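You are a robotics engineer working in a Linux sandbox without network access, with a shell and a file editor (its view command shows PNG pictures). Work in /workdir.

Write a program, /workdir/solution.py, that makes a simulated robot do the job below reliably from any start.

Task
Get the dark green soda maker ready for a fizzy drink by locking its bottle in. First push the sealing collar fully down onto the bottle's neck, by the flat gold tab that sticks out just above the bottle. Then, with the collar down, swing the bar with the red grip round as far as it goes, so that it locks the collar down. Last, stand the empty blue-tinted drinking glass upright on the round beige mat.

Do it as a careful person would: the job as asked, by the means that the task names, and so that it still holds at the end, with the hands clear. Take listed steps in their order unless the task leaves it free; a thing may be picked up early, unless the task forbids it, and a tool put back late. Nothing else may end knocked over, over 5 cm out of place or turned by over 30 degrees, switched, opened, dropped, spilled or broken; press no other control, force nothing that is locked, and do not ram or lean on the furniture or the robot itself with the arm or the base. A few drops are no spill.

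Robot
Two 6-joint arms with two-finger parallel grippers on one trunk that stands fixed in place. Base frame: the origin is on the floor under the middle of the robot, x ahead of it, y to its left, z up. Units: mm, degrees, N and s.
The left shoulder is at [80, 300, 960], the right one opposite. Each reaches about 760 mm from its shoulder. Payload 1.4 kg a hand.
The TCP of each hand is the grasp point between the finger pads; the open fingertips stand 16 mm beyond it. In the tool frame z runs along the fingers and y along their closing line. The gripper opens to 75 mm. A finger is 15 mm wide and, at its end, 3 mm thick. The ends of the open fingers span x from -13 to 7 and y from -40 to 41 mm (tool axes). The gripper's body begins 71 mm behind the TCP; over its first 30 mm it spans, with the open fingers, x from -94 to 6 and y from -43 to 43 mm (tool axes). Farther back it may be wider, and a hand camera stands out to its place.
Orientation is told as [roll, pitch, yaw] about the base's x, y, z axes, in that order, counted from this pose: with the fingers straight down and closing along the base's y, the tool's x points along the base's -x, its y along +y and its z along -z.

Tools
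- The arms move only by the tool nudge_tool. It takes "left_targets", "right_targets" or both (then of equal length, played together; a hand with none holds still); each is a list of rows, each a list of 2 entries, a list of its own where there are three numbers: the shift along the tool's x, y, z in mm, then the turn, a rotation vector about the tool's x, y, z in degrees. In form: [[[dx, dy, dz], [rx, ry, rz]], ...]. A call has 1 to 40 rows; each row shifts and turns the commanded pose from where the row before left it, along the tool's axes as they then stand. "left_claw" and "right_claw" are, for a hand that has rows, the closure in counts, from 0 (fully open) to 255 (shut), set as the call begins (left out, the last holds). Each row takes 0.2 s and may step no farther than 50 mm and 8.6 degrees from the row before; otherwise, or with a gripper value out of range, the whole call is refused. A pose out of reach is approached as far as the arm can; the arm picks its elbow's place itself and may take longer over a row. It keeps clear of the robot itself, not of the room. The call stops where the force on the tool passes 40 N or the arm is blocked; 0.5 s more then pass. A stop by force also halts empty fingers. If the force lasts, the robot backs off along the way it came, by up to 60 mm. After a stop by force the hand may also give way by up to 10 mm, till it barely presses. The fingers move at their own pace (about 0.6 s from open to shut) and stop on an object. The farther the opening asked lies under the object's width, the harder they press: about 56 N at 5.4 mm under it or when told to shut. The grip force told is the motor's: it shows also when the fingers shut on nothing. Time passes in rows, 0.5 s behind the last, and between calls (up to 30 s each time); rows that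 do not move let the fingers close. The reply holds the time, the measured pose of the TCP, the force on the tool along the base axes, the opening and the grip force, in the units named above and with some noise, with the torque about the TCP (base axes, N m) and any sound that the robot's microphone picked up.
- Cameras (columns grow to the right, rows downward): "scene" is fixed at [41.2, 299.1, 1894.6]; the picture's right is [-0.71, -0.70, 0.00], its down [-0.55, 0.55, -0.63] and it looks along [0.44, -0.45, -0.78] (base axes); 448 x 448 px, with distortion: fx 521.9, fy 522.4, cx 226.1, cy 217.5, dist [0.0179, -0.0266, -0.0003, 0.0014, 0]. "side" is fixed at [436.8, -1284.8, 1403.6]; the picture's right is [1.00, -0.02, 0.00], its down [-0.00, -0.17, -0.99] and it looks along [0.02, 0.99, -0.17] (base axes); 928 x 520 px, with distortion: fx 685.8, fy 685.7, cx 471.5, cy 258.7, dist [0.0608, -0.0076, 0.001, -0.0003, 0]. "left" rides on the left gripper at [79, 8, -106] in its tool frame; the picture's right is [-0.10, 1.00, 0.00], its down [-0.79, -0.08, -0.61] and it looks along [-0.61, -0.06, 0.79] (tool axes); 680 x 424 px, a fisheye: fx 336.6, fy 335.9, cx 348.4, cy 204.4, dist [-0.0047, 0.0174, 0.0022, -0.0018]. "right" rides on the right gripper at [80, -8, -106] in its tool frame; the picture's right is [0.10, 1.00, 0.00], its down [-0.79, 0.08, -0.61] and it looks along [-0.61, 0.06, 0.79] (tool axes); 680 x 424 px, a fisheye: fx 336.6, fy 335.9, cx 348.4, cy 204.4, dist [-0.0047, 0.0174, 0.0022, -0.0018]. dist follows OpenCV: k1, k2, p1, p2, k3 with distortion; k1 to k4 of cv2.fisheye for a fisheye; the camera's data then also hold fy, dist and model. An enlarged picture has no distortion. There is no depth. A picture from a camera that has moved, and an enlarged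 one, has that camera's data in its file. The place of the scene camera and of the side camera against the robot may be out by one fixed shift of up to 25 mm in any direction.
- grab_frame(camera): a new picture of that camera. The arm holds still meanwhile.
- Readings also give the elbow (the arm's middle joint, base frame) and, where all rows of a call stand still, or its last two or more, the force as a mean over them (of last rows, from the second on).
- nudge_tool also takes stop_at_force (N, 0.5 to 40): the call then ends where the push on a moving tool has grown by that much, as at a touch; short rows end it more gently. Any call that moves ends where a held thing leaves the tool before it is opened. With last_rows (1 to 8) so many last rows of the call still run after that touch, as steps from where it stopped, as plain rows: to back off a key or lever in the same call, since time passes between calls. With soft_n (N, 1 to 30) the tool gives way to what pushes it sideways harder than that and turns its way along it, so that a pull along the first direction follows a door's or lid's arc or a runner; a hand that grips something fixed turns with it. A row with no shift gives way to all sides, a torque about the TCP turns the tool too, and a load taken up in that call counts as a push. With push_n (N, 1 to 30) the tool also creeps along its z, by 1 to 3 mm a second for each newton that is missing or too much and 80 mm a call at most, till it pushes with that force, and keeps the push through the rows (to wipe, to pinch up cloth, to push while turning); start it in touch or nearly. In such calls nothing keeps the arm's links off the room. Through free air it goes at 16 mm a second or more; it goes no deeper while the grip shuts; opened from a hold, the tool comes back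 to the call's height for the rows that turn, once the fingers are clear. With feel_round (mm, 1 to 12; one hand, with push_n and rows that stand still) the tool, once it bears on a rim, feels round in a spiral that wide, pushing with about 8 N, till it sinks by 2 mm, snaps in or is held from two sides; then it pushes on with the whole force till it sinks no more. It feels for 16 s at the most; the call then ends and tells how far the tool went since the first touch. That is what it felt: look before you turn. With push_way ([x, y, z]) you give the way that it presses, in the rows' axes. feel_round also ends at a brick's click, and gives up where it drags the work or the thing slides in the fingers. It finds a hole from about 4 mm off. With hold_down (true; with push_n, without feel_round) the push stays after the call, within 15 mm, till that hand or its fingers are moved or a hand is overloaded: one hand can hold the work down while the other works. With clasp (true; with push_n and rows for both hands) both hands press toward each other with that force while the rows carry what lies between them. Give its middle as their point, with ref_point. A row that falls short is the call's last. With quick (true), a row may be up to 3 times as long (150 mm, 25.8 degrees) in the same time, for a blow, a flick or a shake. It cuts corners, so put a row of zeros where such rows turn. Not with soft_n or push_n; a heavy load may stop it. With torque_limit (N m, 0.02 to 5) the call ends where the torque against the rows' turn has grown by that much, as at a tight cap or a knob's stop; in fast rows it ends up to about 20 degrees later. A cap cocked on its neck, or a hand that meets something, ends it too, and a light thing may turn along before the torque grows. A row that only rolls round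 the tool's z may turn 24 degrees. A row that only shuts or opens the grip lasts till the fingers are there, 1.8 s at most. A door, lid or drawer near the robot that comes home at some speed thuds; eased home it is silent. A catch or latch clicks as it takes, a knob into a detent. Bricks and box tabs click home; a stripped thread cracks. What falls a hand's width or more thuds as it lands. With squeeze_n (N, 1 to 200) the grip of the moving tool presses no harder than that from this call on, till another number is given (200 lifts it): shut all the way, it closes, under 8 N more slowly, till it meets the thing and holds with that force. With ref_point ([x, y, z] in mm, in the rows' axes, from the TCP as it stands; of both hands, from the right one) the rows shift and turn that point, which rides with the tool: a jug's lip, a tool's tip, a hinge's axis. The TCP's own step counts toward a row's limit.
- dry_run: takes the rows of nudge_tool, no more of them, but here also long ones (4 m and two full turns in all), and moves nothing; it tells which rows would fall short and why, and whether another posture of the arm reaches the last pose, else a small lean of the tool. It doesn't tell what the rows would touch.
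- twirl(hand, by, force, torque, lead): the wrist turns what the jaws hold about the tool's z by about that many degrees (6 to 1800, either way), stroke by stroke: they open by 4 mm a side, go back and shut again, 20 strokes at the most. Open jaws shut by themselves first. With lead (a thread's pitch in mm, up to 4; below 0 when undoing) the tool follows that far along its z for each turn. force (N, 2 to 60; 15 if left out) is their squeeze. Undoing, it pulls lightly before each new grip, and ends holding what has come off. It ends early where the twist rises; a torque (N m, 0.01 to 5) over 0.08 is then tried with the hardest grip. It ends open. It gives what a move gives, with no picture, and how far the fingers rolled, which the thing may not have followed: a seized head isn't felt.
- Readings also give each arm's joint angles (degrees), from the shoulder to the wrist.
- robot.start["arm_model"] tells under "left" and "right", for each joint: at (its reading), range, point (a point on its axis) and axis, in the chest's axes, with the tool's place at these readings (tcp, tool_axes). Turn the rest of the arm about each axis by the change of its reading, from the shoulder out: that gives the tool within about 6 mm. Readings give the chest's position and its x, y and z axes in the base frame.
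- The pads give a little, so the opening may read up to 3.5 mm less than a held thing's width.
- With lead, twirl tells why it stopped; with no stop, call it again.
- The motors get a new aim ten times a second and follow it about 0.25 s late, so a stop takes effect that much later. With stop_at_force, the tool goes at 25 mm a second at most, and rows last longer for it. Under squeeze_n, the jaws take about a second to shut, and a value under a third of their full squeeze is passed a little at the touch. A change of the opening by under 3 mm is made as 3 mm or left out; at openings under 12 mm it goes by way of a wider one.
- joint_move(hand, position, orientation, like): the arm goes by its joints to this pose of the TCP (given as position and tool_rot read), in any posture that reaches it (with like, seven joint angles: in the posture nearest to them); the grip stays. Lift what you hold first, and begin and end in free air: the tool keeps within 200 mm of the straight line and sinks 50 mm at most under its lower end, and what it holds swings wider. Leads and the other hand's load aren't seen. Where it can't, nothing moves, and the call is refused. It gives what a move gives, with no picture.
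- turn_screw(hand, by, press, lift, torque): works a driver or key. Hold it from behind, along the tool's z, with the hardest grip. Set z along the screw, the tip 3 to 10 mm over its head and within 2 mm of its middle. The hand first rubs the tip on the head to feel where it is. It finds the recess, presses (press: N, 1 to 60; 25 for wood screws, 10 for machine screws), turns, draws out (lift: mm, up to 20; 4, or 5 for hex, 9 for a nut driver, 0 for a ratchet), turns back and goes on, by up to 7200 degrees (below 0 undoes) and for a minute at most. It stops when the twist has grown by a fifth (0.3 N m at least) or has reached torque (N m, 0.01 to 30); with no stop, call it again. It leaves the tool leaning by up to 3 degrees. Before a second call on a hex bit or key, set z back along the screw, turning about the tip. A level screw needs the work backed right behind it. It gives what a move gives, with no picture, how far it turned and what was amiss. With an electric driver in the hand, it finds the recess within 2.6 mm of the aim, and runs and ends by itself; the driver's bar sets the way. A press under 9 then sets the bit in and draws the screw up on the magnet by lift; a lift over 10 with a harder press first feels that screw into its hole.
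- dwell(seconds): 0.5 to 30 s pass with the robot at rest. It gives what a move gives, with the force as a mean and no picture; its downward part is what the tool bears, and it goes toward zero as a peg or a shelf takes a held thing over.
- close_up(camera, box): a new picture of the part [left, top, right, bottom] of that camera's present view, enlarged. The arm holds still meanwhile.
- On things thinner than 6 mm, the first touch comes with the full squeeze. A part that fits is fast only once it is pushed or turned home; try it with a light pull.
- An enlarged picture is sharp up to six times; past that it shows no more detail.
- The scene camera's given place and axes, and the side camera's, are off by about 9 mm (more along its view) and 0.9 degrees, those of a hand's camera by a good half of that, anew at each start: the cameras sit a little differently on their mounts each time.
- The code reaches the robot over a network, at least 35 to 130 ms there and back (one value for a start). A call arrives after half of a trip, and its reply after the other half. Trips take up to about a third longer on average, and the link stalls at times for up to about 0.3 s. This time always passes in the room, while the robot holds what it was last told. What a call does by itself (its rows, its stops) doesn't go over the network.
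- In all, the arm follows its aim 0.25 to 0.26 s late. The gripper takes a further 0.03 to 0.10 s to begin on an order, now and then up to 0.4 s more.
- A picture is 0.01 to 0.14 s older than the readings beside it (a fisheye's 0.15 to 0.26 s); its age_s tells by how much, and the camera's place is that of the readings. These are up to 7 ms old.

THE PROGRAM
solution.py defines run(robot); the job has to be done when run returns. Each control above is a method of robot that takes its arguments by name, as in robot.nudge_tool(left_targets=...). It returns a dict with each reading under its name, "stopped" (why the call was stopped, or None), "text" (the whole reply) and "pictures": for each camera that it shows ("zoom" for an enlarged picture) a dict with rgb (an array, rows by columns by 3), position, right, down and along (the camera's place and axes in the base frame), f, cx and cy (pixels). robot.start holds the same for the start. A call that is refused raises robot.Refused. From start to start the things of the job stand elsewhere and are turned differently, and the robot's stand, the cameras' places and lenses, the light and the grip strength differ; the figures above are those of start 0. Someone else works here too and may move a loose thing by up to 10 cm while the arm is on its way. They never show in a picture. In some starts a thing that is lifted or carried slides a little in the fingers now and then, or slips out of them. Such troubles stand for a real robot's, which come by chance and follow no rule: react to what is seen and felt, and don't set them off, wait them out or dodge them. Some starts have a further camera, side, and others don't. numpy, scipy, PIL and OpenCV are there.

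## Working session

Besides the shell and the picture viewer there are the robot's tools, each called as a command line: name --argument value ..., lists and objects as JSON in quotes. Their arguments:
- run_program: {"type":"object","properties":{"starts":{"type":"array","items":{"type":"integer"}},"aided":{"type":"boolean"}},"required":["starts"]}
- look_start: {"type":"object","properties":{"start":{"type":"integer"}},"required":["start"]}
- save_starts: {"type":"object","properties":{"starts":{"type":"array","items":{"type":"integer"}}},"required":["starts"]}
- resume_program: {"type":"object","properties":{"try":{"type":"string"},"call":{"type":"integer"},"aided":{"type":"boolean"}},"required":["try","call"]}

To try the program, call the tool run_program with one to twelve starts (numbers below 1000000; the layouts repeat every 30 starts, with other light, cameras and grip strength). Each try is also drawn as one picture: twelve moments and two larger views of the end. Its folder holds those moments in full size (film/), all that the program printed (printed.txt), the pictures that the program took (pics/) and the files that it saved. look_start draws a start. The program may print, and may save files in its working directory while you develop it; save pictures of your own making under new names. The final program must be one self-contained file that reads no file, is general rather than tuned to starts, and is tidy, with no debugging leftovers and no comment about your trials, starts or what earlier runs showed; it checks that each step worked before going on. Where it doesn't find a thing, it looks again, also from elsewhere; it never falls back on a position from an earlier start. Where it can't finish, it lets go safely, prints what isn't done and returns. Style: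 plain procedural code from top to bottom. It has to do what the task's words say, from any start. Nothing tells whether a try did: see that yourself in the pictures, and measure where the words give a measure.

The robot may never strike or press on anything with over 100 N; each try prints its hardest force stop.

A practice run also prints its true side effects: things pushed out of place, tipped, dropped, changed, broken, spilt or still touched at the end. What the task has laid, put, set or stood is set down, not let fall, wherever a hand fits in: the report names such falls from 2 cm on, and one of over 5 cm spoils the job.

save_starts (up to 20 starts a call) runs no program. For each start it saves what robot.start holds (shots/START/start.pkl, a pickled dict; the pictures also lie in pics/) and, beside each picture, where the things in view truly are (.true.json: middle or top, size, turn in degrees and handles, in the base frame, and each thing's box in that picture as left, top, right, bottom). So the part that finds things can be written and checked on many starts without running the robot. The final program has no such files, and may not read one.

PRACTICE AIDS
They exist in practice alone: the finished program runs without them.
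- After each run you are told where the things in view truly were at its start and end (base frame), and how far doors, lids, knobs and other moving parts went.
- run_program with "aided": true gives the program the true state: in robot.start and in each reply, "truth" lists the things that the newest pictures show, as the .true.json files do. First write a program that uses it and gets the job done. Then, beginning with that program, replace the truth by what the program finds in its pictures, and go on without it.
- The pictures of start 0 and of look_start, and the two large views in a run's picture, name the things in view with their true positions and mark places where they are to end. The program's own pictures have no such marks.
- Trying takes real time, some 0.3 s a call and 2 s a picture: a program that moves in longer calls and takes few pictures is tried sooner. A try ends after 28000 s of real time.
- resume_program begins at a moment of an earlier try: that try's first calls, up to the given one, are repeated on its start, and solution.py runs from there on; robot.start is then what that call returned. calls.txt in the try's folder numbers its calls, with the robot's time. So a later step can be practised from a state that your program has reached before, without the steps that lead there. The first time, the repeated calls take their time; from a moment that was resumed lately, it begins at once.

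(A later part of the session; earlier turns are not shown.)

run_program --starts '[915,916,917,918,922,928,1225,1207,1213,1201]'

```text
start 915: the program ran to its end; ended at 163 s after 119 calls; force stops 0; side effects: none; picture: runs/029_start915/film.png
truly, at the start (base frame, mm): soda maker sealing collar middle [611.0, 100.0, 1187.0], slid to 0.3 (shut 0.0, open 8.0); soda maker lock bar middle [624.0, 41.0, 1194.0], turned to 0.0 degrees (shut 0.0, open 40.0); water glass middle [540.0, 229.0, 988.0], turned -96.0 degrees; round table mat middle [507.0, -138.0, 937.0], turned 25.0 degrees; back ring switch middle [472.0, 335.0, 944.0], turned to -8.0 degrees (shut -8.0, open 8.0); back ring plus button middle [473.0, 367.0, 941.0], slid to -0.0 (shut 0.0, open 2.0); back ring minus button middle [473.0, 427.0, 941.0], slid to -0.0 (shut 0.0, open 2.0); front ring plus button middle [473.0, 517.0, 941.0], slid to -0.0 (shut 0.0, open 2.0); front ring minus button middle [473.0, 577.0, 941.0], slid to -0.0 (shut 0.0, open 2.0); front ring switch middle [472.0, 609.0, 944.0], turned to -8.0 degrees (shut -8.0, open 8.0); soda bottle middle [630.0, 100.0, 1062.0], turned -90.0 degrees; cutlery drawer middle [533.0, 440.0, 756.0], slid to 0.0 (shut 0.0, open 377.0); soda maker middle [673.0, 100.0, 1092.0], turned -90.0 degrees; soda maker gas button middle [640.0, 100.0, 1253.0], slid to -0.0 (shut 0.0, open 2.0)
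truly, at the end (base frame, mm): soda maker sealing collar middle [611.0, 101.0, 1179.0], slid to 8.0 (shut 0.0, open 8.0); soda maker lock bar middle [610.0, 79.0, 1194.0], turned to 40.0 degrees (shut 0.0, open 40.0); water glass middle [508.0, -140.0, 992.0], turned -119.0 degrees; round table mat middle [507.0, -138.0, 937.0], turned 25.0 degrees; back ring switch middle [472.0, 335.0, 944.0], turned to -8.0 degrees (shut -8.0, open 8.0); back ring plus button middle [473.0, 367.0, 941.0], slid to -0.0 (shut 0.0, open 2.0); back ring minus button middle [473.0, 427.0, 941.0], slid to -0.0 (shut 0.0, open 2.0); front ring plus button middle [473.0, 517.0, 941.0], slid to -0.0 (shut 0.0, open 2.0); front ring minus button middle [473.0, 577.0, 941.0], slid to -0.0 (shut 0.0, open 2.0); front ring switch middle [472.0, 609.0, 944.0], turned to -8.0 degrees (shut -8.0, open 8.0); coffee capsule lid middle [709.0, -250.0, 1161.0], turned to -0.0 degrees (shut 0.0, open 92.0); soda bottle middle [630.0, 101.0, 1062.0], turned -90.0 degrees; soda maker gas button middle [640.0, 101.0, 1253.0], slid to -0.0 (shut 0.0, open 2.0)
truly, parts that move: soda maker sealing collar slides from 0 (shut) to 8 (open) mm: 0.3 at the start, 0.3 to 8 on the way, 8 at the end; soda maker lock bar turns from 0 (shut) to 40 (open) degrees: 0 at the start, 0 to 40 on the way, 40 at the end; back ring switch turns from -8 (shut) to 8 (open) degrees: -8 at the start, -8 to -8 on the way, -8 at the end; back ring plus button slides from 0 (shut) to 2 (open) mm: -0 at the start, -0 to -0 on the way, -0 at the end; back ring minus button slides from 0 (shut) to 2 (open) mm: -0 at the start, -0 to -0 on the way, -0 at the end; front ring plus button slides from 0 (shut) to 2 (open) mm: -0 at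 the start, -0 to -0 on the way, -0 at the end; front ring minus button slides from 0 (shut) to 2 (open) mm: -0 at the start, -0 to -0 on the way, -0 at the end; front ring switch turns from -8 (shut) to 8 (open) degrees: -8 at the start, -8 to -8 on the way, -8 at the end
The bottle is locked in and the glass stands on the mat.

start 916: the program ran to its end; ended at 160 s after 121 calls; force stops 0; side effects: none; picture: runs/029_start916/film.png
truly, at the start (base frame, mm): soda maker sealing collar middle [611.0, 0.0, 1187.0], slid to 0.3 (shut 0.0, open 8.0); soda maker lock bar middle [624.0, -59.0, 1194.0], turned to 0.0 degrees (shut 0.0, open 40.0); water glass middle [569.0, 165.0, 988.0], turned 67.0 degrees; round table mat middle [482.0, -163.0, 937.0], turned 172.0 degrees; back ring minus button middle [473.0, 327.0, 941.0], slid to -0.0 (shut 0.0, open 2.0); back ring plus button middle [473.0, 267.0, 941.0], slid to -0.0 (shut 0.0, open 2.0); back ring switch middle [472.0, 235.0, 944.0], turned to -8.0 degrees (shut -8.0, open 8.0); front ring plus button middle [473.0, 417.0, 941.0], slid to -0.0 (shut 0.0, open 2.0); front ring minus button middle [473.0, 477.0, 941.0], slid to -0.0 (shut 0.0, open 2.0); front ring switch middle [472.0, 509.0, 944.0], turned to -8.0 degrees (shut -8.0, open 8.0); cutlery drawer middle [533.0, 340.0, 756.0], slid to 0.0 (shut 0.0, open 377.0); soda bottle middle [630.0, 0.0, 1062.0], turned -90.0 degrees
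truly, at the end (base frame, mm): soda maker sealing collar middle [611.0, 0.0, 1179.0], slid to 8.0 (shut 0.0, open 8.0); soda maker lock bar middle [610.0, -22.0, 1194.0], turned to 40.0 degrees (shut 0.0, open 40.0); water glass middle [484.0, -169.0, 992.0], turned 23.0 degrees; round table mat middle [482.0, -163.0, 937.0], turned 172.0 degrees; back ring minus button middle [473.0, 327.0, 941.0], slid to -0.0 (shut 0.0, open 2.0); back ring plus button middle [473.0, 267.0, 941.0], slid to -0.0 (shut 0.0, open 2.0); front ring plus button middle [473.0, 417.0, 941.0], slid to -0.0 (shut 0.0, open 2.0); back ring switch middle [472.0, 235.0, 944.0], turned to -8.0 degrees (shut -8.0, open 8.0); front ring minus button middle [473.0, 477.0, 941.0], slid to -0.0 (shut 0.0, open 2.0); front ring switch middle [472.0, 509.0, 944.0], turned to -8.0 degrees (shut -8.0, open 8.0); coffee capsule lid middle [709.0, -350.0, 1161.0], turned to -0.0 degrees (shut 0.0, open 92.0)
truly, parts that move: soda maker sealing collar slides from 0 (shut) to 8 (open) mm: 0.3 at the start, 0.3 to 8 on the way, 8 at the end; soda maker lock bar turns from 0 (shut) to 40 (open) degrees: 0 at the start, 0 to 40 on the way, 40 at the end; back ring minus button slides from 0 (shut) to 2 (open) mm: -0 at the start, -0 to -0 on the way, -0 at the end; back ring plus button slides from 0 (shut) to 2 (open) mm: -0 at the start, -0 to -0 on the way, -0 at the end; back ring switch turns from -8 (shut) to 8 (open) degrees: -8 at the start, -8 to -8 on the way, -8 at the end; front ring plus button slides from 0 (shut) to 2 (open) mm: -0 at the start, -0 to -0 on the way, -0 at the end; front ring minus button slides from 0 (shut) to 2 (open) mm: -0 at the start, -0 to -0 on the way, -0 at the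 end; front ring switch turns from -8 (shut) to 8 (open) degrees: -8 at the start, -8 to -8 on the way, -8 at the end
The bottle is locked in and the glass stands on the mat.

start 917: the program ran to its end; ended at 166 s after 118 calls; force stops 0; side effects: none; picture: runs/029_start917/film.png
truly, at the start (base frame, mm): soda maker sealing collar middle [561.0, 50.0, 1187.0], slid to 0.3 (shut 0.0, open 8.0); soda maker lock bar middle [574.0, -9.0, 1194.0], turned to 0.0 degrees (shut 0.0, open 40.0); water glass middle [440.0, 228.0, 988.0], turned 130.0 degrees; round table mat middle [473.0, -190.0, 937.0], turned 109.0 degrees; back ring switch middle [422.0, 285.0, 944.0], turned to -8.0 degrees (shut -8.0, open 8.0); back ring plus button middle [423.0, 317.0, 941.0], slid to -0.0 (shut 0.0, open 2.0); back ring minus button middle [423.0, 377.0, 941.0], slid to -0.0 (shut 0.0, open 2.0); front ring plus button middle [423.0, 467.0, 941.0], slid to -0.0 (shut 0.0, open 2.0); front ring minus button middle [423.0, 527.0, 941.0], slid to -0.0 (shut 0.0, open 2.0); front ring switch middle [422.0, 559.0, 944.0], turned to -8.0 degrees (shut -8.0, open 8.0); cutlery drawer middle [483.0, 390.0, 756.0], slid to 0.0 (shut 0.0, open 377.0); soda bottle middle [580.0, 50.0, 1062.0], turned -90.0 degrees; soda maker middle [623.0, 50.0, 1092.0], turned -90.0 degrees; soda maker gas button middle [590.0, 50.0, 1253.0], slid to -0.0 (shut 0.0, open 2.0)
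truly, at the end (base frame, mm): soda maker sealing collar middle [561.0, 51.0, 1179.0], slid to 8.0 (shut 0.0, open 8.0); soda maker lock bar middle [560.0, 29.0, 1194.0], turned to 40.0 degrees (shut 0.0, open 40.0); water glass middle [475.0, -183.0, 992.0], turned 92.0 degrees; round table mat middle [473.0, -190.0, 937.0], turned 109.0 degrees; back ring plus button middle [423.0, 317.0, 941.0], slid to -0.0 (shut 0.0, open 2.0); back ring minus button middle [423.0, 377.0, 941.0], slid to -0.0 (shut 0.0, open 2.0); back ring switch middle [422.0, 285.0, 944.0], turned to -8.0 degrees (shut -8.0, open 8.0); front ring plus button middle [423.0, 467.0, 941.0], slid to -0.0 (shut 0.0, open 2.0); front ring minus button middle [423.0, 527.0, 941.0], slid to -0.0 (shut 0.0, open 2.0); front ring switch middle [422.0, 559.0, 944.0], turned to -8.0 degrees (shut -8.0, open 8.0); coffee capsule lid middle [659.0, -300.0, 1161.0], turned to -0.0 degrees (shut 0.0, open 92.0); soda bottle middle [580.0, 51.0, 1062.0], turned -90.0 degrees; soda maker gas button middle [590.0, 50.0, 1254.0], slid to -0.0 (shut 0.0, open 2.0); cutlery drawer middle [483.0, 390.0, 756.0], slid to 0.0 (shut 0.0, open 377.0)
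truly, parts that move: soda maker sealing collar slides from 0 (shut) to 8 (open) mm: 0.3 at the start, 0.3 to 8 on the way, 8 at the end; soda maker lock bar turns from 0 (shut) to 40 (open) degrees: 0 at the start, 0 to 40 on the way, 40 at the end; back ring switch turns from -8 (shut) to 8 (open) degrees: -8 at the start, -8 to -8 on the way, -8 at the end; back ring plus button slides from 0 (shut) to 2 (open) mm: -0 at the start, -0 to -0 on the way, -0 at the end; back ring minus button slides from 0 (shut) to 2 (open) mm: -0 at the start, -0 to -0 on the way, -0 at the end; front ring plus button slides from 0 (shut) to 2 (open) mm: -0 at the start, -0 to -0 on the way, -0 at the end; front ring minus button slides from 0 (shut) to 2 (open) mm: -0 at the start, -0 to -0 on the way, -0 at the end; front ring switch turns from -8 (shut) to 8 (open) degrees: -8 at the start, -8 to -8 on the way, -8 at the end
The bottle is locked in and the glass stands on the mat.

start 918: the program ran to its end; ended at 153 s after 119 calls; force stops 0; side effects: none; picture: runs/029_start918/film.png
truly, at the start (base frame, mm): soda maker sealing collar middle [561.0, -50.0, 1187.0], slid to 0.3 (shut 0.0, open 8.0); soda maker lock bar middle [574.0, -109.0, 1194.0], turned to 0.0 degrees (shut 0.0, open 40.0); water glass middle [530.0, 110.0, 988.0], turned -106.0 degrees; round table mat middle [484.0, -227.0, 937.0], turned 159.0 degrees; back ring minus button middle [423.0, 277.0, 941.0], slid to -0.0 (shut 0.0, open 2.0); front ring plus button middle [423.0, 367.0, 941.0], slid to -0.0 (shut 0.0, open 2.0); back ring plus button middle [423.0, 217.0, 941.0], slid to -0.0 (shut 0.0, open 2.0); back ring switch middle [422.0, 185.0, 944.0], turned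 to -8.0 degrees (shut -8.0, open 8.0); front ring minus button middle [423.0, 427.0, 941.0], slid to -0.0 (shut 0.0, open 2.0); front ring switch middle [422.0, 459.0, 944.0], turned to -8.0 degrees (shut -8.0, open 8.0); cutlery drawer middle [483.0, 290.0, 756.0], slid to 0.0 (shut 0.0, open 377.0); coffee capsule lid middle [659.0, -400.0, 1161.0], turned to -0.0 degrees (shut 0.0, open 92.0); soda bottle middle [580.0, -50.0, 1062.0], turned -90.0 degrees
truly, at the end (base frame, mm): soda maker sealing collar middle [561.0, -49.0, 1179.0], slid to 8.0 (shut 0.0, open 8.0); soda maker lock bar middle [560.0, -71.0, 1194.0], turned to 40.0 degrees (shut 0.0, open 40.0); water glass middle [485.0, -229.0, 992.0], turned -158.0 degrees; round table mat middle [484.0, -227.0, 937.0], turned 159.0 degrees; front ring plus button middle [423.0, 367.0, 941.0], slid to -0.0 (shut 0.0, open 2.0); back ring minus button middle [423.0, 277.0, 941.0], slid to -0.0 (shut 0.0, open 2.0); front ring minus button middle [423.0, 427.0, 941.0], slid to -0.0 (shut 0.0, open 2.0); front ring switch middle [422.0, 459.0, 944.0], turned to -8.0 degrees (shut -8.0, open 8.0); back ring plus button middle [423.0, 217.0, 941.0], slid to -0.0 (shut 0.0, open 2.0); back ring switch middle [422.0, 185.0, 944.0], turned to -8.0 degrees (shut -8.0, open 8.0); coffee capsule lid middle [659.0, -400.0, 1161.0], turned to -0.0 degrees (shut 0.0, open 92.0); soda bottle middle [580.0, -49.0, 1062.0], turned -90.0 degrees; soda maker gas button middle [590.0, -49.0, 1254.0], slid to -0.0 (shut 0.0, open 2.0); cutlery drawer middle [483.0, 290.0, 756.0], slid to 0.0 (shut 0.0, open 377.0)
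truly, parts that move: soda maker sealing collar slides from 0 (shut) to 8 (open) mm: 0.3 at the start, 0.3 to 8 on the way, 8 at the end; soda maker lock bar turns from 0 (shut) to 40 (open) degrees: 0 at the start, 0 to 40 on the way, 40 at the end; back ring minus button slides from 0 (shut) to 2 (open) mm: -0 at the start, -0 to -0 on the way, -0 at the end; front ring plus button slides from 0 (shut) to 2 (open) mm: -0 at the start, -0 to -0 on the way, -0 at the end; back ring plus button slides from 0 (shut) to 2 (open) mm: -0 at the start, -0 to -0 on the way, -0 at the end; back ring switch turns from -8 (shut) to 8 (open) degrees: -8 at the start, -8 to -8 on the way, -8 at the end; front ring minus button slides from 0 (shut) to 2 (open) mm: -0 at the start, -0 to -0 on the way, -0 at the end; front ring switch turns from -8 (shut) to 8 (open) degrees: -8 at the start, -8 to -8 on the way, -8 at the end
The bottle is locked in and the glass stands on the mat.

start 922: the program ran to its end; ended at 181 s after 141 calls; force stops 0; side effects: none; picture: runs/029_start922/film.png
truly, at the start (base frame, mm): soda maker sealing collar middle [561.0, -50.0, 1187.0], slid to 0.3 (shut 0.0, open 8.0); soda maker lock bar middle [574.0, -109.0, 1194.0], turned to 0.0 degrees (shut 0.0, open 40.0); water glass middle [441.0, 71.0, 988.0], turned -63.0 degrees; round table mat middle [566.0, -213.0, 937.0], turned 3.0 degrees; back ring minus button middle [423.0, 277.0, 941.0], slid to -0.0 (shut 0.0, open 2.0); front ring plus button middle [423.0, 367.0, 941.0], slid to -0.0 (shut 0.0, open 2.0); back ring plus button middle [423.0, 217.0, 941.0], slid to -0.0 (shut 0.0, open 2.0); back ring switch middle [422.0, 185.0, 944.0], turned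 to -8.0 degrees (shut -8.0, open 8.0); front ring minus button middle [423.0, 427.0, 941.0], slid to -0.0 (shut 0.0, open 2.0); front ring switch middle [422.0, 459.0, 944.0], turned to -8.0 degrees (shut -8.0, open 8.0); cutlery drawer middle [483.0, 290.0, 756.0], slid to 0.0 (shut 0.0, open 377.0); soda bottle middle [580.0, -50.0, 1062.0], turned -90.0 degrees; coffee capsule lid middle [659.0, -400.0, 1161.0], turned to -0.0 degrees (shut 0.0, open 92.0)
truly, at the end (base frame, mm): soda maker sealing collar middle [561.0, -50.0, 1179.0], slid to 8.0 (shut 0.0, open 8.0); soda maker lock bar middle [560.0, -72.0, 1194.0], turned to 40.0 degrees (shut 0.0, open 40.0); water glass middle [571.0, -212.0, 992.0], turned -98.0 degrees; round table mat middle [572.0, -212.0, 937.0], turned 3.0 degrees; front ring plus button middle [423.0, 367.0, 941.0], slid to -0.0 (shut 0.0, open 2.0); back ring minus button middle [423.0, 277.0, 941.0], slid to -0.0 (shut 0.0, open 2.0); front ring minus button middle [423.0, 427.0, 941.0], slid to -0.0 (shut 0.0, open 2.0); front ring switch middle [422.0, 459.0, 944.0], turned to -8.0 degrees (shut -8.0, open 8.0); back ring plus button middle [423.0, 217.0, 941.0], slid to -0.0 (shut 0.0, open 2.0); back ring switch middle [422.0, 185.0, 944.0], turned to -8.0 degrees (shut -8.0, open 8.0); coffee capsule lid middle [659.0, -400.0, 1161.0], turned to -0.0 degrees (shut 0.0, open 92.0); soda bottle middle [580.0, -50.0, 1062.0], turned -90.0 degrees; soda maker gas button middle [590.0, -50.0, 1254.0], slid to -0.0 (shut 0.0, open 2.0); cutlery drawer middle [483.0, 290.0, 756.0], slid to 0.0 (shut 0.0, open 377.0)
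truly, parts that move: soda maker sealing collar slides from 0 (shut) to 8 (open) mm: 0.3 at the start, 0.3 to 8 on the way, 8 at the end; soda maker lock bar turns from 0 (shut) to 40 (open) degrees: 0 at the start, 0 to 40 on the way, 40 at the end; back ring minus button slides from 0 (shut) to 2 (open) mm: -0 at the start, -0 to -0 on the way, -0 at the end; front ring plus button slides from 0 (shut) to 2 (open) mm: -0 at the start, -0 to -0 on the way, -0 at the end; back ring plus button slides from 0 (shut) to 2 (open) mm: -0 at the start, -0 to -0 on the way, -0 at the end; back ring switch turns from -8 (shut) to 8 (open) degrees: -8 at the start, -8 to -8 on the way, -8 at the end; front ring minus button slides from 0 (shut) to 2 (open) mm: -0 at the start, -0 to -0 on the way, -0 at the end; front ring switch turns from -8 (shut) to 8 (open) degrees: -8 at the start, -8 to -8 on the way, -8 at the end
The bottle is locked in and the glass stands on the mat.

start 928: the program ran to its end; ended at 168 s after 121 calls; force stops 0; side effects: none; picture: runs/029_start928/film.png
truly, at the start (base frame, mm): soda maker sealing collar middle [561.0, 50.0, 1187.0], slid to 0.3 (shut 0.0, open 8.0); soda maker lock bar middle [574.0, -9.0, 1194.0], turned to 0.0 degrees (shut 0.0, open 40.0); water glass middle [668.0, 196.0, 988.0], turned -7.0 degrees; round table mat middle [567.0, -120.0, 937.0], turned -83.0 degrees; back ring switch middle [422.0, 285.0, 944.0], turned to -8.0 degrees (shut -8.0, open 8.0); back ring plus button middle [423.0, 317.0, 941.0], slid to -0.0 (shut 0.0, open 2.0); back ring minus button middle [423.0, 377.0, 941.0], slid to -0.0 (shut 0.0, open 2.0); front ring plus button middle [423.0, 467.0, 941.0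], slid to -0.0 (shut 0.0, open 2.0); front ring minus button middle [423.0, 527.0, 941.0], slid to -0.0 (shut 0.0, open 2.0); front ring switch middle [422.0, 559.0, 944.0], turned to -8.0 degrees (shut -8.0, open 8.0); cutlery drawer middle [483.0, 390.0, 756.0], slid to 0.0 (shut 0.0, open 377.0); soda bottle middle [580.0, 50.0, 1062.0], turned -90.0 degrees; soda maker middle [623.0, 50.0, 1092.0], turned -90.0 degrees; soda maker gas button middle [590.0, 50.0, 1253.0], slid to -0.0 (shut 0.0, open 2.0)
truly, at the end (base frame, mm): soda maker sealing collar middle [561.0, 49.0, 1179.0], slid to 8.0 (shut 0.0, open 8.0); soda maker lock bar middle [561.0, 27.0, 1194.0], turned to 40.0 degrees (shut 0.0, open 40.0); water glass middle [558.0, -125.0, 992.0], turned -39.0 degrees; round table mat middle [567.0, -120.0, 937.0], turned -83.0 degrees; back ring plus button middle [423.0, 317.0, 941.0], slid to -0.0 (shut 0.0, open 2.0); back ring switch middle [422.0, 285.0, 944.0], turned to -8.0 degrees (shut -8.0, open 8.0); back ring minus button middle [423.0, 377.0, 941.0], slid to -0.0 (shut 0.0, open 2.0); front ring plus button middle [423.0, 467.0, 941.0], slid to -0.0 (shut 0.0, open 2.0); front ring minus button middle [423.0, 527.0, 941.0], slid to -0.0 (shut 0.0, open 2.0); front ring switch middle [422.0, 559.0, 944.0], turned to -8.0 degrees (shut -8.0, open 8.0); coffee capsule lid middle [659.0, -300.0, 1161.0], turned to -0.0 degrees (shut 0.0, open 92.0); soda bottle middle [580.0, 49.0, 1062.0], turned -90.0 degrees; cutlery drawer middle [483.0, 390.0, 756.0], slid to 0.0 (shut 0.0, open 377.0); soda maker gas button middle [590.0, 50.0, 1254.0], slid to -0.0 (shut 0.0, open 2.0)
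truly, parts that move: soda maker sealing collar slides from 0 (shut) to 8 (open) mm: 0.3 at the start, 0.3 to 8 on the way, 8 at the end; soda maker lock bar turns from 0 (shut) to 40 (open) degrees: 0 at the start, 0 to 40 on the way, 40 at the end; back ring switch turns from -8 (shut) to 8 (open) degrees: -8 at the start, -8 to -8 on the way, -8 at the end; back ring plus button slides from 0 (shut) to 2 (open) mm: -0 at the start, -0 to -0 on the way, -0 at the end; back ring minus button slides from 0 (shut) to 2 (open) mm: -0 at the start, -0 to -0 on the way, -0 at the end; front ring plus button slides from 0 (shut) to 2 (open) mm: -0 at the start, -0 to -0 on the way, -0 at the end; front ring minus button slides from 0 (shut) to 2 (open) mm: -0 at the start, -0 to -0 on the way, -0 at the end; front ring switch turns from -8 (shut) to 8 (open) degrees: -8 at the start, -8 to -8 on the way, -8 at the end
The bottle is locked in and the glass stands on the mat.

start 1225: the program ran to its end; ended at 211 s after 157 calls; force stops 0; side effects: none; picture: runs/029_start1225/film.png
truly, at the start (base frame, mm): soda maker sealing collar middle [661.0, -150.0, 1187.0], slid to 0.3 (shut 0.0, open 8.0); soda maker lock bar middle [674.0, -209.0, 1194.0], turned to 0.0 degrees (shut 0.0, open 40.0); water glass middle [766.0, 27.0, 988.0], turned 34.0 degrees; round table mat middle [575.0, -357.0, 937.0], turned -59.0 degrees; front ring plus button middle [523.0, 267.0, 941.0], slid to -0.0 (shut 0.0, open 2.0); back ring minus button middle [523.0, 177.0, 941.0], slid to -0.0 (shut 0.0, open 2.0); front ring minus button middle [523.0, 327.0, 941.0], slid to -0.0 (shut 0.0, open 2.0); front ring switch middle [522.0, 359.0, 944.0],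 turned to -8.0 degrees (shut -8.0, open 8.0); back ring plus button middle [523.0, 117.0, 941.0], slid to -0.0 (shut 0.0, open 2.0); back ring switch middle [522.0, 85.0, 944.0], turned to -8.0 degrees (shut -8.0, open 8.0); cutlery drawer middle [583.0, 190.0, 756.0], slid to 0.0 (shut 0.0, open 377.0); soda bottle middle [680.0, -150.0, 1062.0], turned -90.0 degrees; pan cupboard door middle [438.0, -330.0, 493.0], turned to 0.0 degrees (shut 0.0, open 90.0); tea towel drawer middle [599.0, 190.0, 560.0], slid to 0.0 (shut 0.0, open 377.0)
truly, at the end (base frame, mm): soda maker sealing collar middle [661.0, -150.0, 1179.0], slid to 8.0 (shut 0.0, open 8.0); soda maker lock bar middle [661.0, -172.0, 1194.0], turned to 40.0 degrees (shut 0.0, open 40.0); water glass middle [567.0, -356.0, 992.0], turned -20.0 degrees; round table mat middle [575.0, -357.0, 937.0], turned -59.0 degrees; front ring switch middle [522.0, 359.0, 944.0], turned to -8.0 degrees (shut -8.0, open 8.0); front ring minus button middle [523.0, 327.0, 941.0], slid to -0.0 (shut 0.0, open 2.0); front ring plus button middle [523.0, 267.0, 941.0], slid to -0.0 (shut 0.0, open 2.0); back ring minus button middle [523.0, 177.0, 941.0], slid to -0.0 (shut 0.0, open 2.0); back ring plus button middle [523.0, 117.0, 941.0], slid to -0.0 (shut 0.0, open 2.0); back ring switch middle [522.0, 85.0, 944.0], turned to -8.0 degrees (shut -8.0, open 8.0)
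truly, parts that move: soda maker sealing collar slides from 0 (shut) to 8 (open) mm: 0.3 at the start, 0.3 to 8 on the way, 8 at the end; soda maker lock bar turns from 0 (shut) to 40 (open) degrees: 0 at the start, 0 to 40 on the way, 40 at the end; front ring plus button slides from 0 (shut) to 2 (open) mm: -0 at the start, -0 to -0 on the way, -0 at the end; back ring minus button slides from 0 (shut) to 2 (open) mm: -0 at the start, -0 to -0 on the way, -0 at the end; front ring minus button slides from 0 (shut) to 2 (open) mm: -0 at the start, -0 to -0 on the way, -0 at the end; front ring switch turns from -8 (shut) to 8 (open) degrees: -8 at the start, -8 to -8 on the way, -8 at the end; back ring plus button slides from 0 (shut) to 2 (open) mm: -0 at the start, -0 to -0 on the way, -0 at the end; back ring switch turns from -8 (shut) to 8 (open) degrees: -8 at the start, -8 to -8 on the way, -8 at the end
The bottle is locked in and the glass stands on the mat.

start 1207: the program ran to its end; ended at 205 s after 152 calls; force stops 0; side effects: none; picture: runs/029_start1207/film.png
truly, at the start (base frame, mm): soda maker sealing collar middle [661.0, -150.0, 1187.0], slid to 0.3 (shut 0.0, open 8.0); soda maker lock bar middle [674.0, -209.0, 1194.0], turned to 0.0 degrees (shut 0.0, open 40.0); water glass middle [712.0, 23.0, 988.0], turned -150.0 degrees; round table mat middle [578.0, -335.0, 937.0], turned -58.0 degrees; front ring minus button middle [523.0, 327.0, 941.0], slid to -0.0 (shut 0.0, open 2.0); front ring plus button middle [523.0, 267.0, 941.0], slid to -0.0 (shut 0.0, open 2.0); front ring switch middle [522.0, 359.0, 944.0], turned to -8.0 degrees (shut -8.0, open 8.0); back ring minus button middle [523.0, 177.0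, 941.0], slid to -0.0 (shut 0.0, open 2.0); back ring plus button middle [523.0, 117.0, 941.0], slid to -0.0 (shut 0.0, open 2.0); back ring switch middle [522.0, 85.0, 944.0], turned to -8.0 degrees (shut -8.0, open 8.0); cutlery drawer middle [583.0, 190.0, 756.0], slid to 0.0 (shut 0.0, open 377.0); soda bottle middle [680.0, -150.0, 1062.0], turned -90.0 degrees; pan cupboard door middle [438.0, -330.0, 493.0], turned to 0.0 degrees (shut 0.0, open 90.0); tea towel drawer middle [599.0, 190.0, 560.0], slid to 0.0 (shut 0.0, open 377.0)
truly, at the end (base frame, mm): soda maker sealing collar middle [661.0, -149.0, 1179.0], slid to 8.0 (shut 0.0, open 8.0); soda maker lock bar middle [660.0, -171.0, 1194.0], turned to 40.0 degrees (shut 0.0, open 40.0); water glass middle [572.0, -333.0, 992.0], turned -180.0 degrees; round table mat middle [578.0, -335.0, 937.0], turned -58.0 degrees; front ring switch middle [522.0, 359.0, 944.0], turned to -8.0 degrees (shut -8.0, open 8.0); front ring minus button middle [523.0, 327.0, 941.0], slid to -0.0 (shut 0.0, open 2.0); front ring plus button middle [523.0, 267.0, 941.0], slid to -0.0 (shut 0.0, open 2.0); back ring minus button middle [523.0, 177.0, 941.0], slid to -0.0 (shut 0.0, open 2.0); back ring plus button middle [523.0, 117.0, 941.0], slid to -0.0 (shut 0.0, open 2.0); back ring switch middle [522.0, 85.0, 944.0], turned to -8.0 degrees (shut -8.0, open 8.0); soda bottle middle [680.0, -150.0, 1062.0], turned -90.0 degrees
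truly, parts that move: soda maker sealing collar slides from 0 (shut) to 8 (open) mm: 0.3 at the start, 0.3 to 8 on the way, 8 at the end; soda maker lock bar turns from 0 (shut) to 40 (open) degrees: 0 at the start, 0 to 40 on the way, 40 at the end; front ring minus button slides from 0 (shut) to 2 (open) mm: -0 at the start, -0 to -0 on the way, -0 at the end; front ring plus button slides from 0 (shut) to 2 (open) mm: -0 at the start, -0 to -0 on the way, -0 at the end; front ring switch turns from -8 (shut) to 8 (open) degrees: -8 at the start, -8 to -8 on the way, -8 at the end; back ring minus button slides from 0 (shut) to 2 (open) mm: -0 at the start, -0 to -0 on the way, -0 at the end; back ring plus button slides from 0 (shut) to 2 (open) mm: -0 at the start, -0 to -0 on the way, -0 at the end; back ring switch turns from -8 (shut) to 8 (open) degrees: -8 at the start, -8 to -8 on the way, -8 at the end
The bottle is locked in and the glass stands on the mat.

start 1213: the program ran to its end; ended at 159 s after 116 calls; force stops 0; side effects: none; picture: runs/029_start1213/film.png
truly, at the start (base frame, mm): soda maker sealing collar middle [561.0, 50.0, 1187.0], slid to 0.3 (shut 0.0, open 8.0); soda maker lock bar middle [574.0, -9.0, 1194.0], turned to 0.0 degrees (shut 0.0, open 40.0); water glass middle [633.0, 176.0, 988.0], turned -116.0 degrees; round table mat middle [526.0, -115.0, 937.0], turned 171.0 degrees; back ring switch middle [422.0, 285.0, 944.0], turned to -8.0 degrees (shut -8.0, open 8.0); back ring plus button middle [423.0, 317.0, 941.0], slid to -0.0 (shut 0.0, open 2.0); back ring minus button middle [423.0, 377.0, 941.0], slid to -0.0 (shut 0.0, open 2.0); front ring plus button middle [423.0, 467.0,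 941.0], slid to -0.0 (shut 0.0, open 2.0); front ring minus button middle [423.0, 527.0, 941.0], slid to -0.0 (shut 0.0, open 2.0); front ring switch middle [422.0, 559.0, 944.0], turned to -8.0 degrees (shut -8.0, open 8.0); cutlery drawer middle [483.0, 390.0, 756.0], slid to 0.0 (shut 0.0, open 377.0); soda bottle middle [580.0, 50.0, 1062.0], turned -90.0 degrees; soda maker middle [623.0, 50.0, 1092.0], turned -90.0 degrees; soda maker gas button middle [590.0, 50.0, 1253.0], slid to -0.0 (shut 0.0, open 2.0)
truly, at the end (base frame, mm): soda maker sealing collar middle [561.0, 51.0, 1179.0], slid to 8.0 (shut 0.0, open 8.0); soda maker lock bar middle [560.0, 29.0, 1194.0], turned to 40.0 degrees (shut 0.0, open 40.0); water glass middle [524.0, -117.0, 992.0], turned -133.0 degrees; round table mat middle [526.0, -115.0, 937.0], turned 171.0 degrees; back ring plus button middle [423.0, 317.0, 941.0], slid to -0.0 (shut 0.0, open 2.0); back ring minus button middle [423.0, 377.0, 941.0], slid to -0.0 (shut 0.0, open 2.0); back ring switch middle [422.0, 285.0, 944.0], turned to -8.0 degrees (shut -8.0, open 8.0); front ring plus button middle [423.0, 467.0, 941.0], slid to -0.0 (shut 0.0, open 2.0); front ring minus button middle [423.0, 527.0, 941.0], slid to -0.0 (shut 0.0, open 2.0); front ring switch middle [422.0, 559.0, 944.0], turned to -8.0 degrees (shut -8.0, open 8.0); coffee capsule lid middle [659.0, -300.0, 1161.0], turned to -0.0 degrees (shut 0.0, open 92.0); soda bottle middle [580.0, 51.0, 1062.0], turned -90.0 degrees; cutlery drawer middle [483.0, 390.0, 756.0], slid to 0.0 (shut 0.0, open 377.0); soda maker gas button middle [590.0, 51.0, 1253.0], slid to -0.0 (shut 0.0, open 2.0)
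truly, parts that move: soda maker sealing collar slides from 0 (shut) to 8 (open) mm: 0.3 at the start, 0.3 to 8 on the way, 8 at the end; soda maker lock bar turns from 0 (shut) to 40 (open) degrees: 0 at the start, 0 to 40 on the way, 40 at the end; back ring switch turns from -8 (shut) to 8 (open) degrees: -8 at the start, -8 to -8 on the way, -8 at the end; back ring plus button slides from 0 (shut) to 2 (open) mm: -0 at the start, -0 to -0 on the way, -0 at the end; back ring minus button slides from 0 (shut) to 2 (open) mm: -0 at the start, -0 to -0 on the way, -0 at the end; front ring plus button slides from 0 (shut) to 2 (open) mm: -0 at the start, -0 to -0 on the way, -0 at the end; front ring minus button slides from 0 (shut) to 2 (open) mm: -0 at the start, -0 to -0 on the way, -0 at the end; front ring switch turns from -8 (shut) to 8 (open) degrees: -8 at the start, -8 to -8 on the way, -8 at the end
The bottle is locked in and the glass stands on the mat.

start 1201: the program ran to its end; ended at 246 s after 185 calls; force stops 0; side effects: none; picture: runs/029_start1201/film.png
truly, at the start (base frame, mm): soda maker sealing collar middle [611.0, 100.0, 1187.0], slid to 0.3 (shut 0.0, open 8.0); soda maker lock bar middle [624.0, 41.0, 1194.0], turned to 0.0 degrees (shut 0.0, open 40.0); water glass middle [557.0, 234.0, 988.0], turned -21.0 degrees; round table mat middle [685.0, -66.0, 937.0], turned 98.0 degrees; back ring switch middle [472.0, 335.0, 944.0], turned to -8.0 degrees (shut -8.0, open 8.0); back ring plus button middle [473.0, 367.0, 941.0], slid to -0.0 (shut 0.0, open 2.0); back ring minus button middle [473.0, 427.0, 941.0], slid to -0.0 (shut 0.0, open 2.0); front ring plus button middle [473.0, 517.0, 941.0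], slid to -0.0 (shut 0.0, open 2.0); front ring minus button middle [473.0, 577.0, 941.0], slid to -0.0 (shut 0.0, open 2.0); front ring switch middle [472.0, 609.0, 944.0], turned to -8.0 degrees (shut -8.0, open 8.0); soda bottle middle [630.0, 100.0, 1062.0], turned -90.0 degrees; cutlery drawer middle [533.0, 440.0, 756.0], slid to 0.0 (shut 0.0, open 377.0); soda maker middle [673.0, 100.0, 1092.0], turned -90.0 degrees; soda maker gas button middle [640.0, 100.0, 1253.0], slid to -0.0 (shut 0.0, open 2.0)
truly, at the end (base frame, mm): soda maker sealing collar middle [611.0, 102.0, 1179.0], slid to 8.0 (shut 0.0, open 8.0); soda maker lock bar middle [610.0, 80.0, 1194.0], turned to 40.0 degrees (shut 0.0, open 40.0); water glass middle [681.0, -65.0, 992.0], turned -50.0 degrees; round table mat middle [685.0, -66.0, 937.0], turned 98.0 degrees; back ring switch middle [472.0, 335.0, 944.0], turned to -8.0 degrees (shut -8.0, open 8.0); back ring plus button middle [473.0, 367.0, 941.0], slid to -0.0 (shut 0.0, open 2.0); back ring minus button middle [473.0, 427.0, 941.0], slid to -0.0 (shut 0.0, open 2.0); front ring plus button middle [473.0, 517.0, 941.0], slid to -0.0 (shut 0.0, open 2.0); front ring minus button middle [473.0, 577.0, 941.0], slid to -0.0 (shut 0.0, open 2.0); front ring switch middle [472.0, 609.0, 944.0], turned to -8.0 degrees (shut -8.0, open 8.0); soda bottle middle [630.0, 102.0, 1062.0], turned -91.0 degrees; coffee capsule lid middle [709.0, -250.0, 1161.0], turned to -0.0 degrees (shut 0.0, open 92.0); soda maker gas button middle [640.0, 101.0, 1254.0], slid to -0.0 (shut 0.0, open 2.0)
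truly, parts that move: soda maker sealing collar slides from 0 (shut) to 8 (open) mm: 0.3 at the start, 0.3 to 8 on the way, 8 at the end; soda maker lock bar turns from 0 (shut) to 40 (open) degrees: 0 at the start, 0 to 40 on the way, 40 at the end; back ring switch turns from -8 (shut) to 8 (open) degrees: -8 at the start, -8 to -8 on the way, -8 at the end; back ring plus button slides from 0 (shut) to 2 (open) mm: -0 at the start, -0 to -0 on the way, -0 at the end; back ring minus button slides from 0 (shut) to 2 (open) mm: -0 at the start, -0 to -0 on the way, -0 at the end; front ring plus button slides from 0 (shut) to 2 (open) mm: -0 at the start, -0 to -0 on the way, -0 at the end; front ring minus button slides from 0 (shut) to 2 (open) mm: -0 at the start, -0 to -0 on the way, -0 at the end; front ring switch turns from -8 (shut) to 8 (open) degrees: -8 at the start, -8 to -8 on the way, -8 at the end
The bottle is locked in and the glass stands on the mat.
```

```bash
cd /workdir && ls runs/029_start922 runs/029_start922/pics | head -20; sed -n '84,141p' runs/029_start922/calls.txt | cut -c1-170; cat $(ls runs/029_start922/pics/*.json | tail -1) | head -c 600
```

```text
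runs/029_start922:
calls.txt
film
film.png
pics
printed.txt
solution.py

runs/029_start922/pics:
000_left.json
000_left.png
000_right.json
000_right.png
000_scene.json
000_scene.png
000_side.json
000_side.png
006_scene.json
006_scene.png
008_right.json
84 119.6 s nudge_tool
85 120.4 s nudge_tool
86 120.5 s grab_frame
87 122.7 s nudge_tool
88 122.8 s grab_frame
89 123.6 s nudge_tool
90 125.2 s nudge_tool
91 126.8 s nudge_tool
92 127.8 s nudge_tool
93 129.4 s nudge_tool
94 132.2 s nudge_tool
95 134.1 s nudge_tool
96 134.2 s grab_frame
97 135.7 s nudge_tool
98 135.8 s grab_frame
99 137.4 s nudge_tool
100 137.5 s grab_frame
101 139.1 s nudge_tool
102 139.2 s grab_frame
103 140.8 s nudge_tool
104 140.9 s grab_frame
105 142.6 s nudge_tool
106 143.5 s nudge_tool
107 143.6 s grab_frame
108 144.6 s nudge_tool
109 145.6 s nudge_tool
110 147.8 s nudge_tool
111 150.0 s nudge_tool
112 152.0 s nudge_tool
113 152.9 s nudge_tool
114 153.0 s grab_frame
115 155.4 s nudge_tool
116 155.4 s grab_frame
117 156.7 s nudge_tool
118 156.7 s grab_frame
119 158.0 s nudge_tool
120 158.0 s grab_frame
121 159.1 s nudge_tool
122 159.1 s grab_frame
123 160.6 s nudge_tool
124 160.7 s grab_frame
125 162.1 s nudge_tool
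126 163.3 s nudge_tool
127 163.3 s grab_frame
128 164.4 s nudge_tool
129 164.4 s grab_frame
130 165.3 s nudge_tool
131 167.3 s nudge_tool
132 168.9 s nudge_tool
133 170.0 s nudge_tool
134 171.2 s nudge_tool
135 172.2 s nudge_tool
136 173.6 s nudge_tool
137 176.4 s nudge_tool
138 178.6 s nudge_tool
139 178.6 s grab_frame
140 178.9 s grab_frame
141 181.2 s nudge_tool
{"position": [313.3, -265.4, 1121.8], "right": [-0.2346, 0.9702, -0.0613], "down": [0.1935, 0.1083, 0.9751], "along": [0.9526, 0.2168, -0.2131], "f": 336.6, "cx": 348.4, "cy": 204.4, "fy": 335.9, "dist": [-0.0047, 0.0174, 0.0022, -0.0018], "model": "fisheye", "age_s": 0.188}
```

View /workdir/runs/029_start922/film.png

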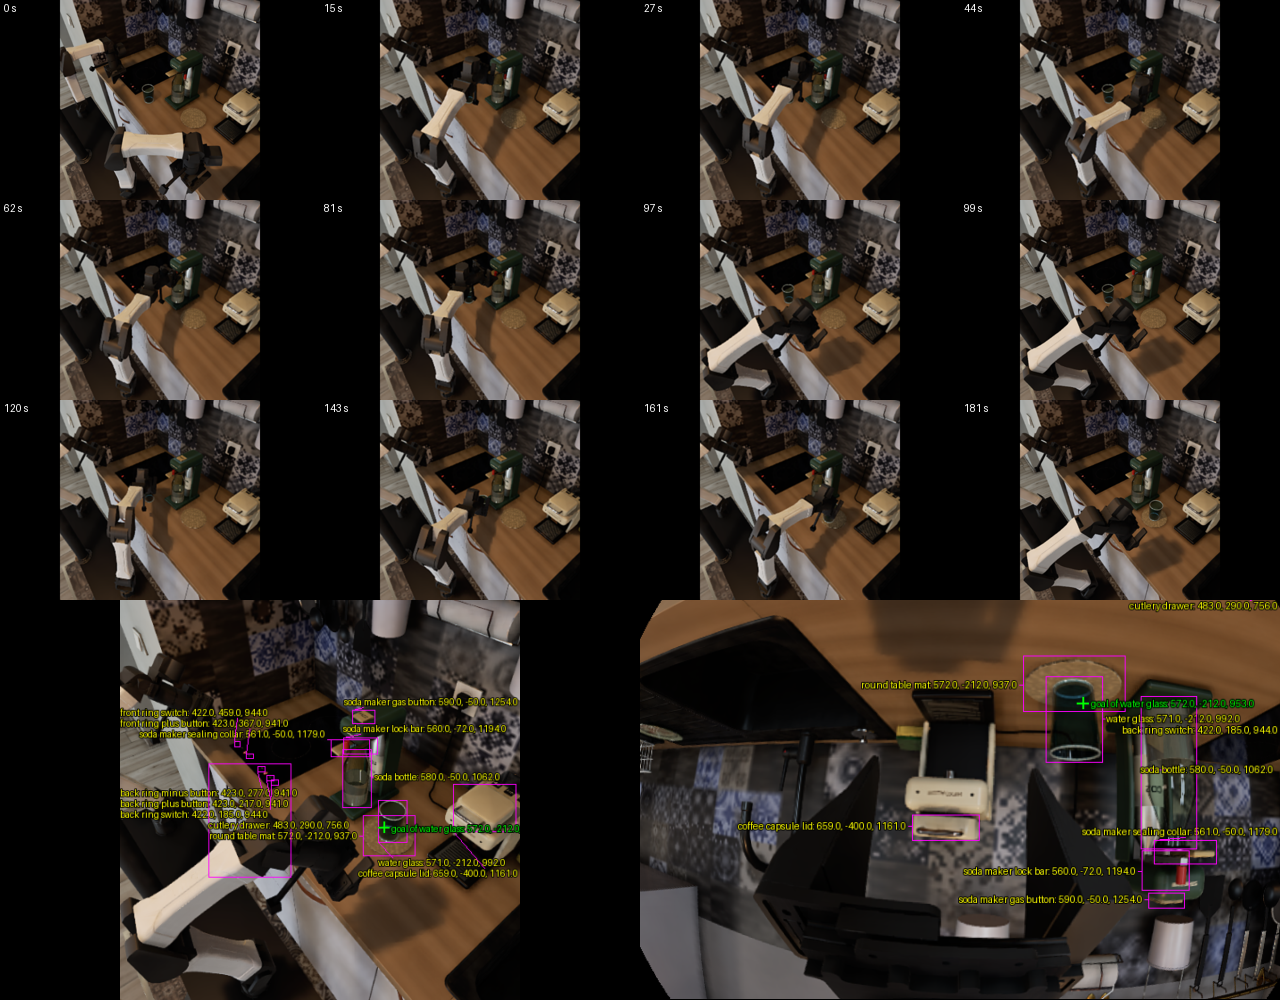

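```bash
cd /workdir && for r in runs/029_*; do echo -n "$r "; awk '{printf "%s", ($4=="nudge_tool"?"n":($4=="grab_frame"?"G":($4=="close_up"?"Z":"j")))}' $r/calls.txt | cut -c55-; echo; done; ls runs/029_start1201/pics/*.png | xargs -n1 basename | tr '\n' ' '; ls runs/029_start922/pics/0[78]*.png | xargs -n1 basename | tr '\n' ' '
```

```text
runs/029_start1201 GnGnnnnnnnnjnGnGGGZGZnGnGnGnGnGnGnnnnnGnGnGnnnnnnnnGnGnGnnGnGnGnGnGnGnnnnnnGnnGnnnnnnnnnGnGnGnGnGnnGnnnnnnGnGnGnGnGZnnGnGnnnnnnnGGn

runs/029_start1207 nnjnGnGGGZGZnGnGnGnnGnGnGnGnGnnnGnnnnnnnnGnGnGnnnnnnnnGnGnGnGnGnGnGnnnnnGnGnGnGnGnGnnGnGnnnnnnnGGn

runs/029_start1213 nnjnGnGGGZGZnGnGnGnGnGnGnGnnnnnnGnGnGnGnGnGnGnGnnGnGnnnnnnnGGn

runs/029_start1225 nnnnnnjnGnGGGZGZnGnGnGnGnGnGnnnGnnnnnnnnnnGnGnGnGnnnnnnnnGnGnGnGnGnGnnGnnnnnnGnGnGnGnGnGnnGnGnnnnnnnGGn

runs/029_start915 nGnnnnnnnnGnGGGZGZnGnGnGnGnGnGnnnnnnGnnGnGnGnGnGnGnnGnGnnnnnnnGGn

runs/029_start916 nnnnnnnjnGnGGGZZGZGZnGnGnGnGnGnGnnGnnnnnnGnGnGnGnGnGnnGnGnnnnnnnGGn

runs/029_start917 nnnnjnGnGGGZGZnGnGnGnGnGnGnnGnnnnnnnGnGnGnGnGnGnGnnGnGnnnnnnnGGn

runs/029_start918 nnnnnjnGnGGGZGZnGnGnGnGnGnGnnnnnnGnnGnGnGnGnGnGnGnnGnGnnnnnnnnGGn

runs/029_start922 nnnnjnGnGGGZGZnGnGnGnGnGnGnnnnnGnGnnnnnnnGnGnGnGnGnnGnnnnnnGnGnGnGnGnGnnGnGnnnnnnnnnGGn

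runs/029_start928 nnnjnGnGGGZGZnGnGnGnGnGnGnnGnnnnnnnGnGnGnGnGnGnGnGnGnnGnGnnnnnnnGGn

000_left.png 000_right.png 000_scene.png 000_side.png 006_scene.png 008_right.png 011_right.png 028_right.png 031_right.png 041_right.png 043_right.png 045_right.png 048_right.png 050_right.png 052_right.png 061_right.png 065_left.png 068_left.png 071_left.png 084_left.png 087_scene.png 088_side.png 089_scene.png 090_zoom.png 091_scene.png 092_zoom.png 094_left.png 096_left.png 099_left.png 101_left.png 103_left.png 105_left.png 113_left.png 115_left.png 117_left.png 128_right.png 130_right.png 133_right.png 136_right.png 138_right.png 140_right.png 143_right.png 145_right.png 147_right.png 155_right.png 158_right.png 170_right.png 172_right.png 174_right.png 176_right.png 178_right.png 181_right.png 189_right.png 191_right.png 194_right.png 196_right.png 198_right.png 199_zoom.png 202_right.png 204_right.png 213_right.png 214_right.png 075_right.png 078_scene.png 079_side.png 080_scene.png 081_zoom.png 082_scene.png 083_zoom.png 085_right.png 087_right.png 
```

```bash
cd /workdir && rm -f pics/m.png && python3 - <<'E'
import glob,json
from PIL import Image, ImageDraw
def pics(r): return sorted(glob.glob(f'runs/029_start{r}/pics/*.png'))
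a=pics(922); i=max(k for k,p in enumerate(a) if 'zoom' in p)
sel=a[i+6:i+10]
b=pics(1201); sel+=[p for p in b if p.split('/')[-1][:3] in('147','155','158','170')]
sel+=[p for p in b if p.split('/')[-1][:3] in('130','133','136','138')]
c=pics(1207); i=max(k for k,p in enumerate(c) if 'zoom' in p); sel+=c[i+1:i+5]
W,H=340,212
m=Image.new('RGB',(4*W,4*H))
for k,p in enumerate(sel):
    im=Image.open(p).convert('RGB').rotate(180).resize((W,H)); ImageDraw.Draw(im).text((3,3),p.split('/')[1][4:]+' '+p.split('/')[-1],fill='yellow'); m.paste(im,(k%4*W,k//4*H))
m.save('pics/m.png')
E
```

```text
(no output)
```

View /workdir/pics/m.png

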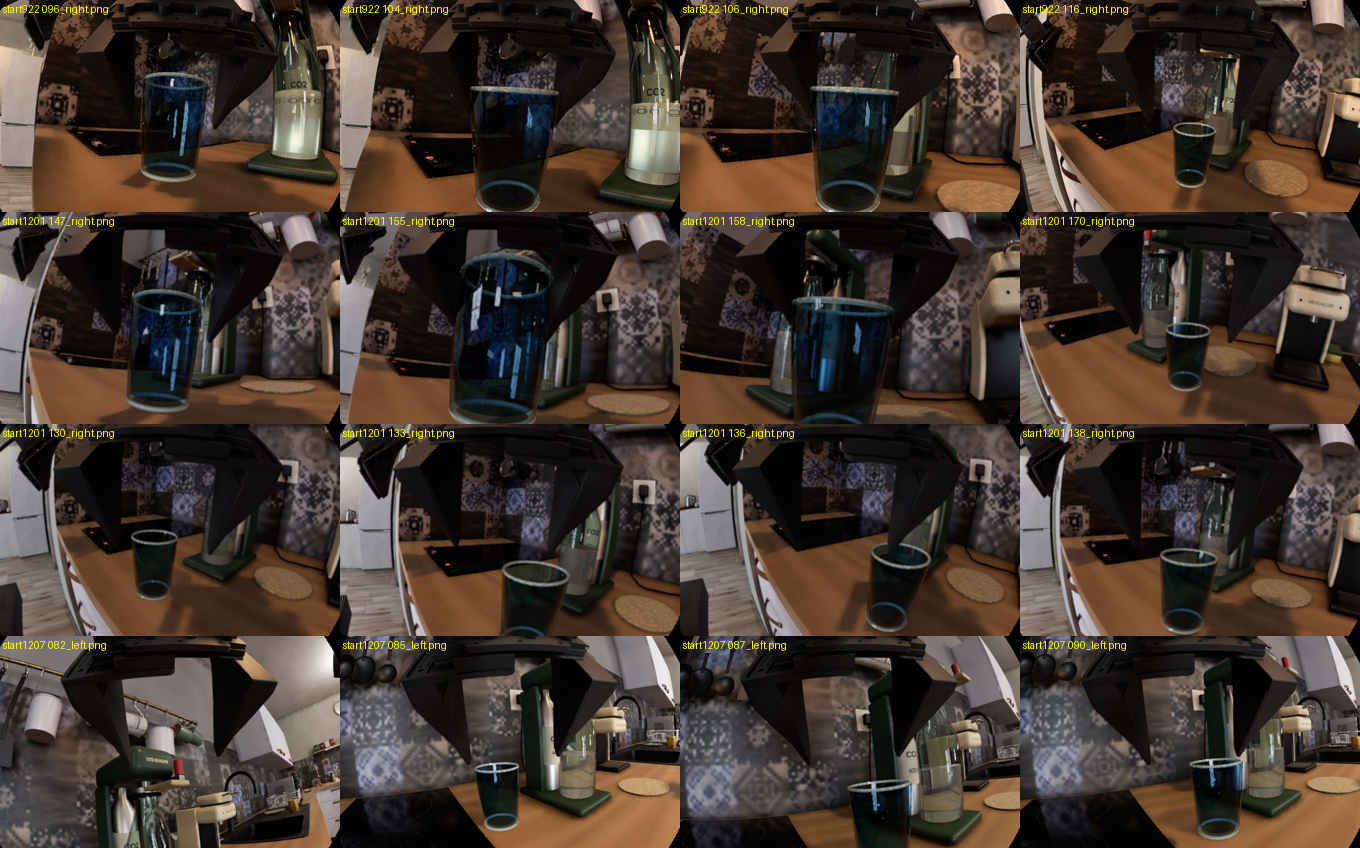

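```bash
cd /workdir && rm -f pics/m.png && python3 - <<'E'
import glob,json,re
from PIL import Image, ImageDraw
W,H=170,170
runs=[915,916,917,918,922,928,1225,1207,1213,1201]
rows=[]
for r in runs:
    calls=[l.split()[3] for l in open(f'runs/029_start{r}/calls.txt') if l[0].isdigit()]
    s=''.join({'nudge_tool':'n','grab_frame':'G','close_up':'Z'}.get(c,'j') for c in calls)
    P=[p for p in sorted(glob.glob(f'runs/029_start{r}/pics/*.png')) if '/000_' not in p]
    idx=[i for i,c in enumerate(s) if c in 'GZ']; assert len(idx)==len(P),(r,len(idx),len(P))
    z=s.index('Z'); sel=[]; held=False
    for k in range(1,len(idx)):
        if idx[k]>z and idx[k]-idx[k-1]>5:
            sel.append(P[k-1] if held else P[k]); held=not held
    rows+=[(r,sel[i],sel[i+1]) for i in range(0,len(sel)-1,2)]
m=Image.new('RGB',(8*W,((len(rows)+3)//4)*H))
for k,(r,a,b) in enumerate(rows):
    for j,p in enumerate((a,b)):
        im=Image.open(p).convert('RGB').rotate(180).crop((128,0,552,424)).resize((W,H)); im=im.point(lambda v:int(255*(v/255)**0.7)); ImageDraw.Draw(im).text((3,3),f"{r} {p.split('/')[-1][:5]}",fill='yellow'); m.paste(im,((k%4*2+j)*W,k//4*H))
m.save('pics/m.png')
E
md5sum solution.py runs/029_start915/solution.py
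```

```text
ff20dbb9a74ddb6a178dffff5233c1a5  solution.py
ff20dbb9a74ddb6a178dffff5233c1a5  runs/029_start915/solution.py
```

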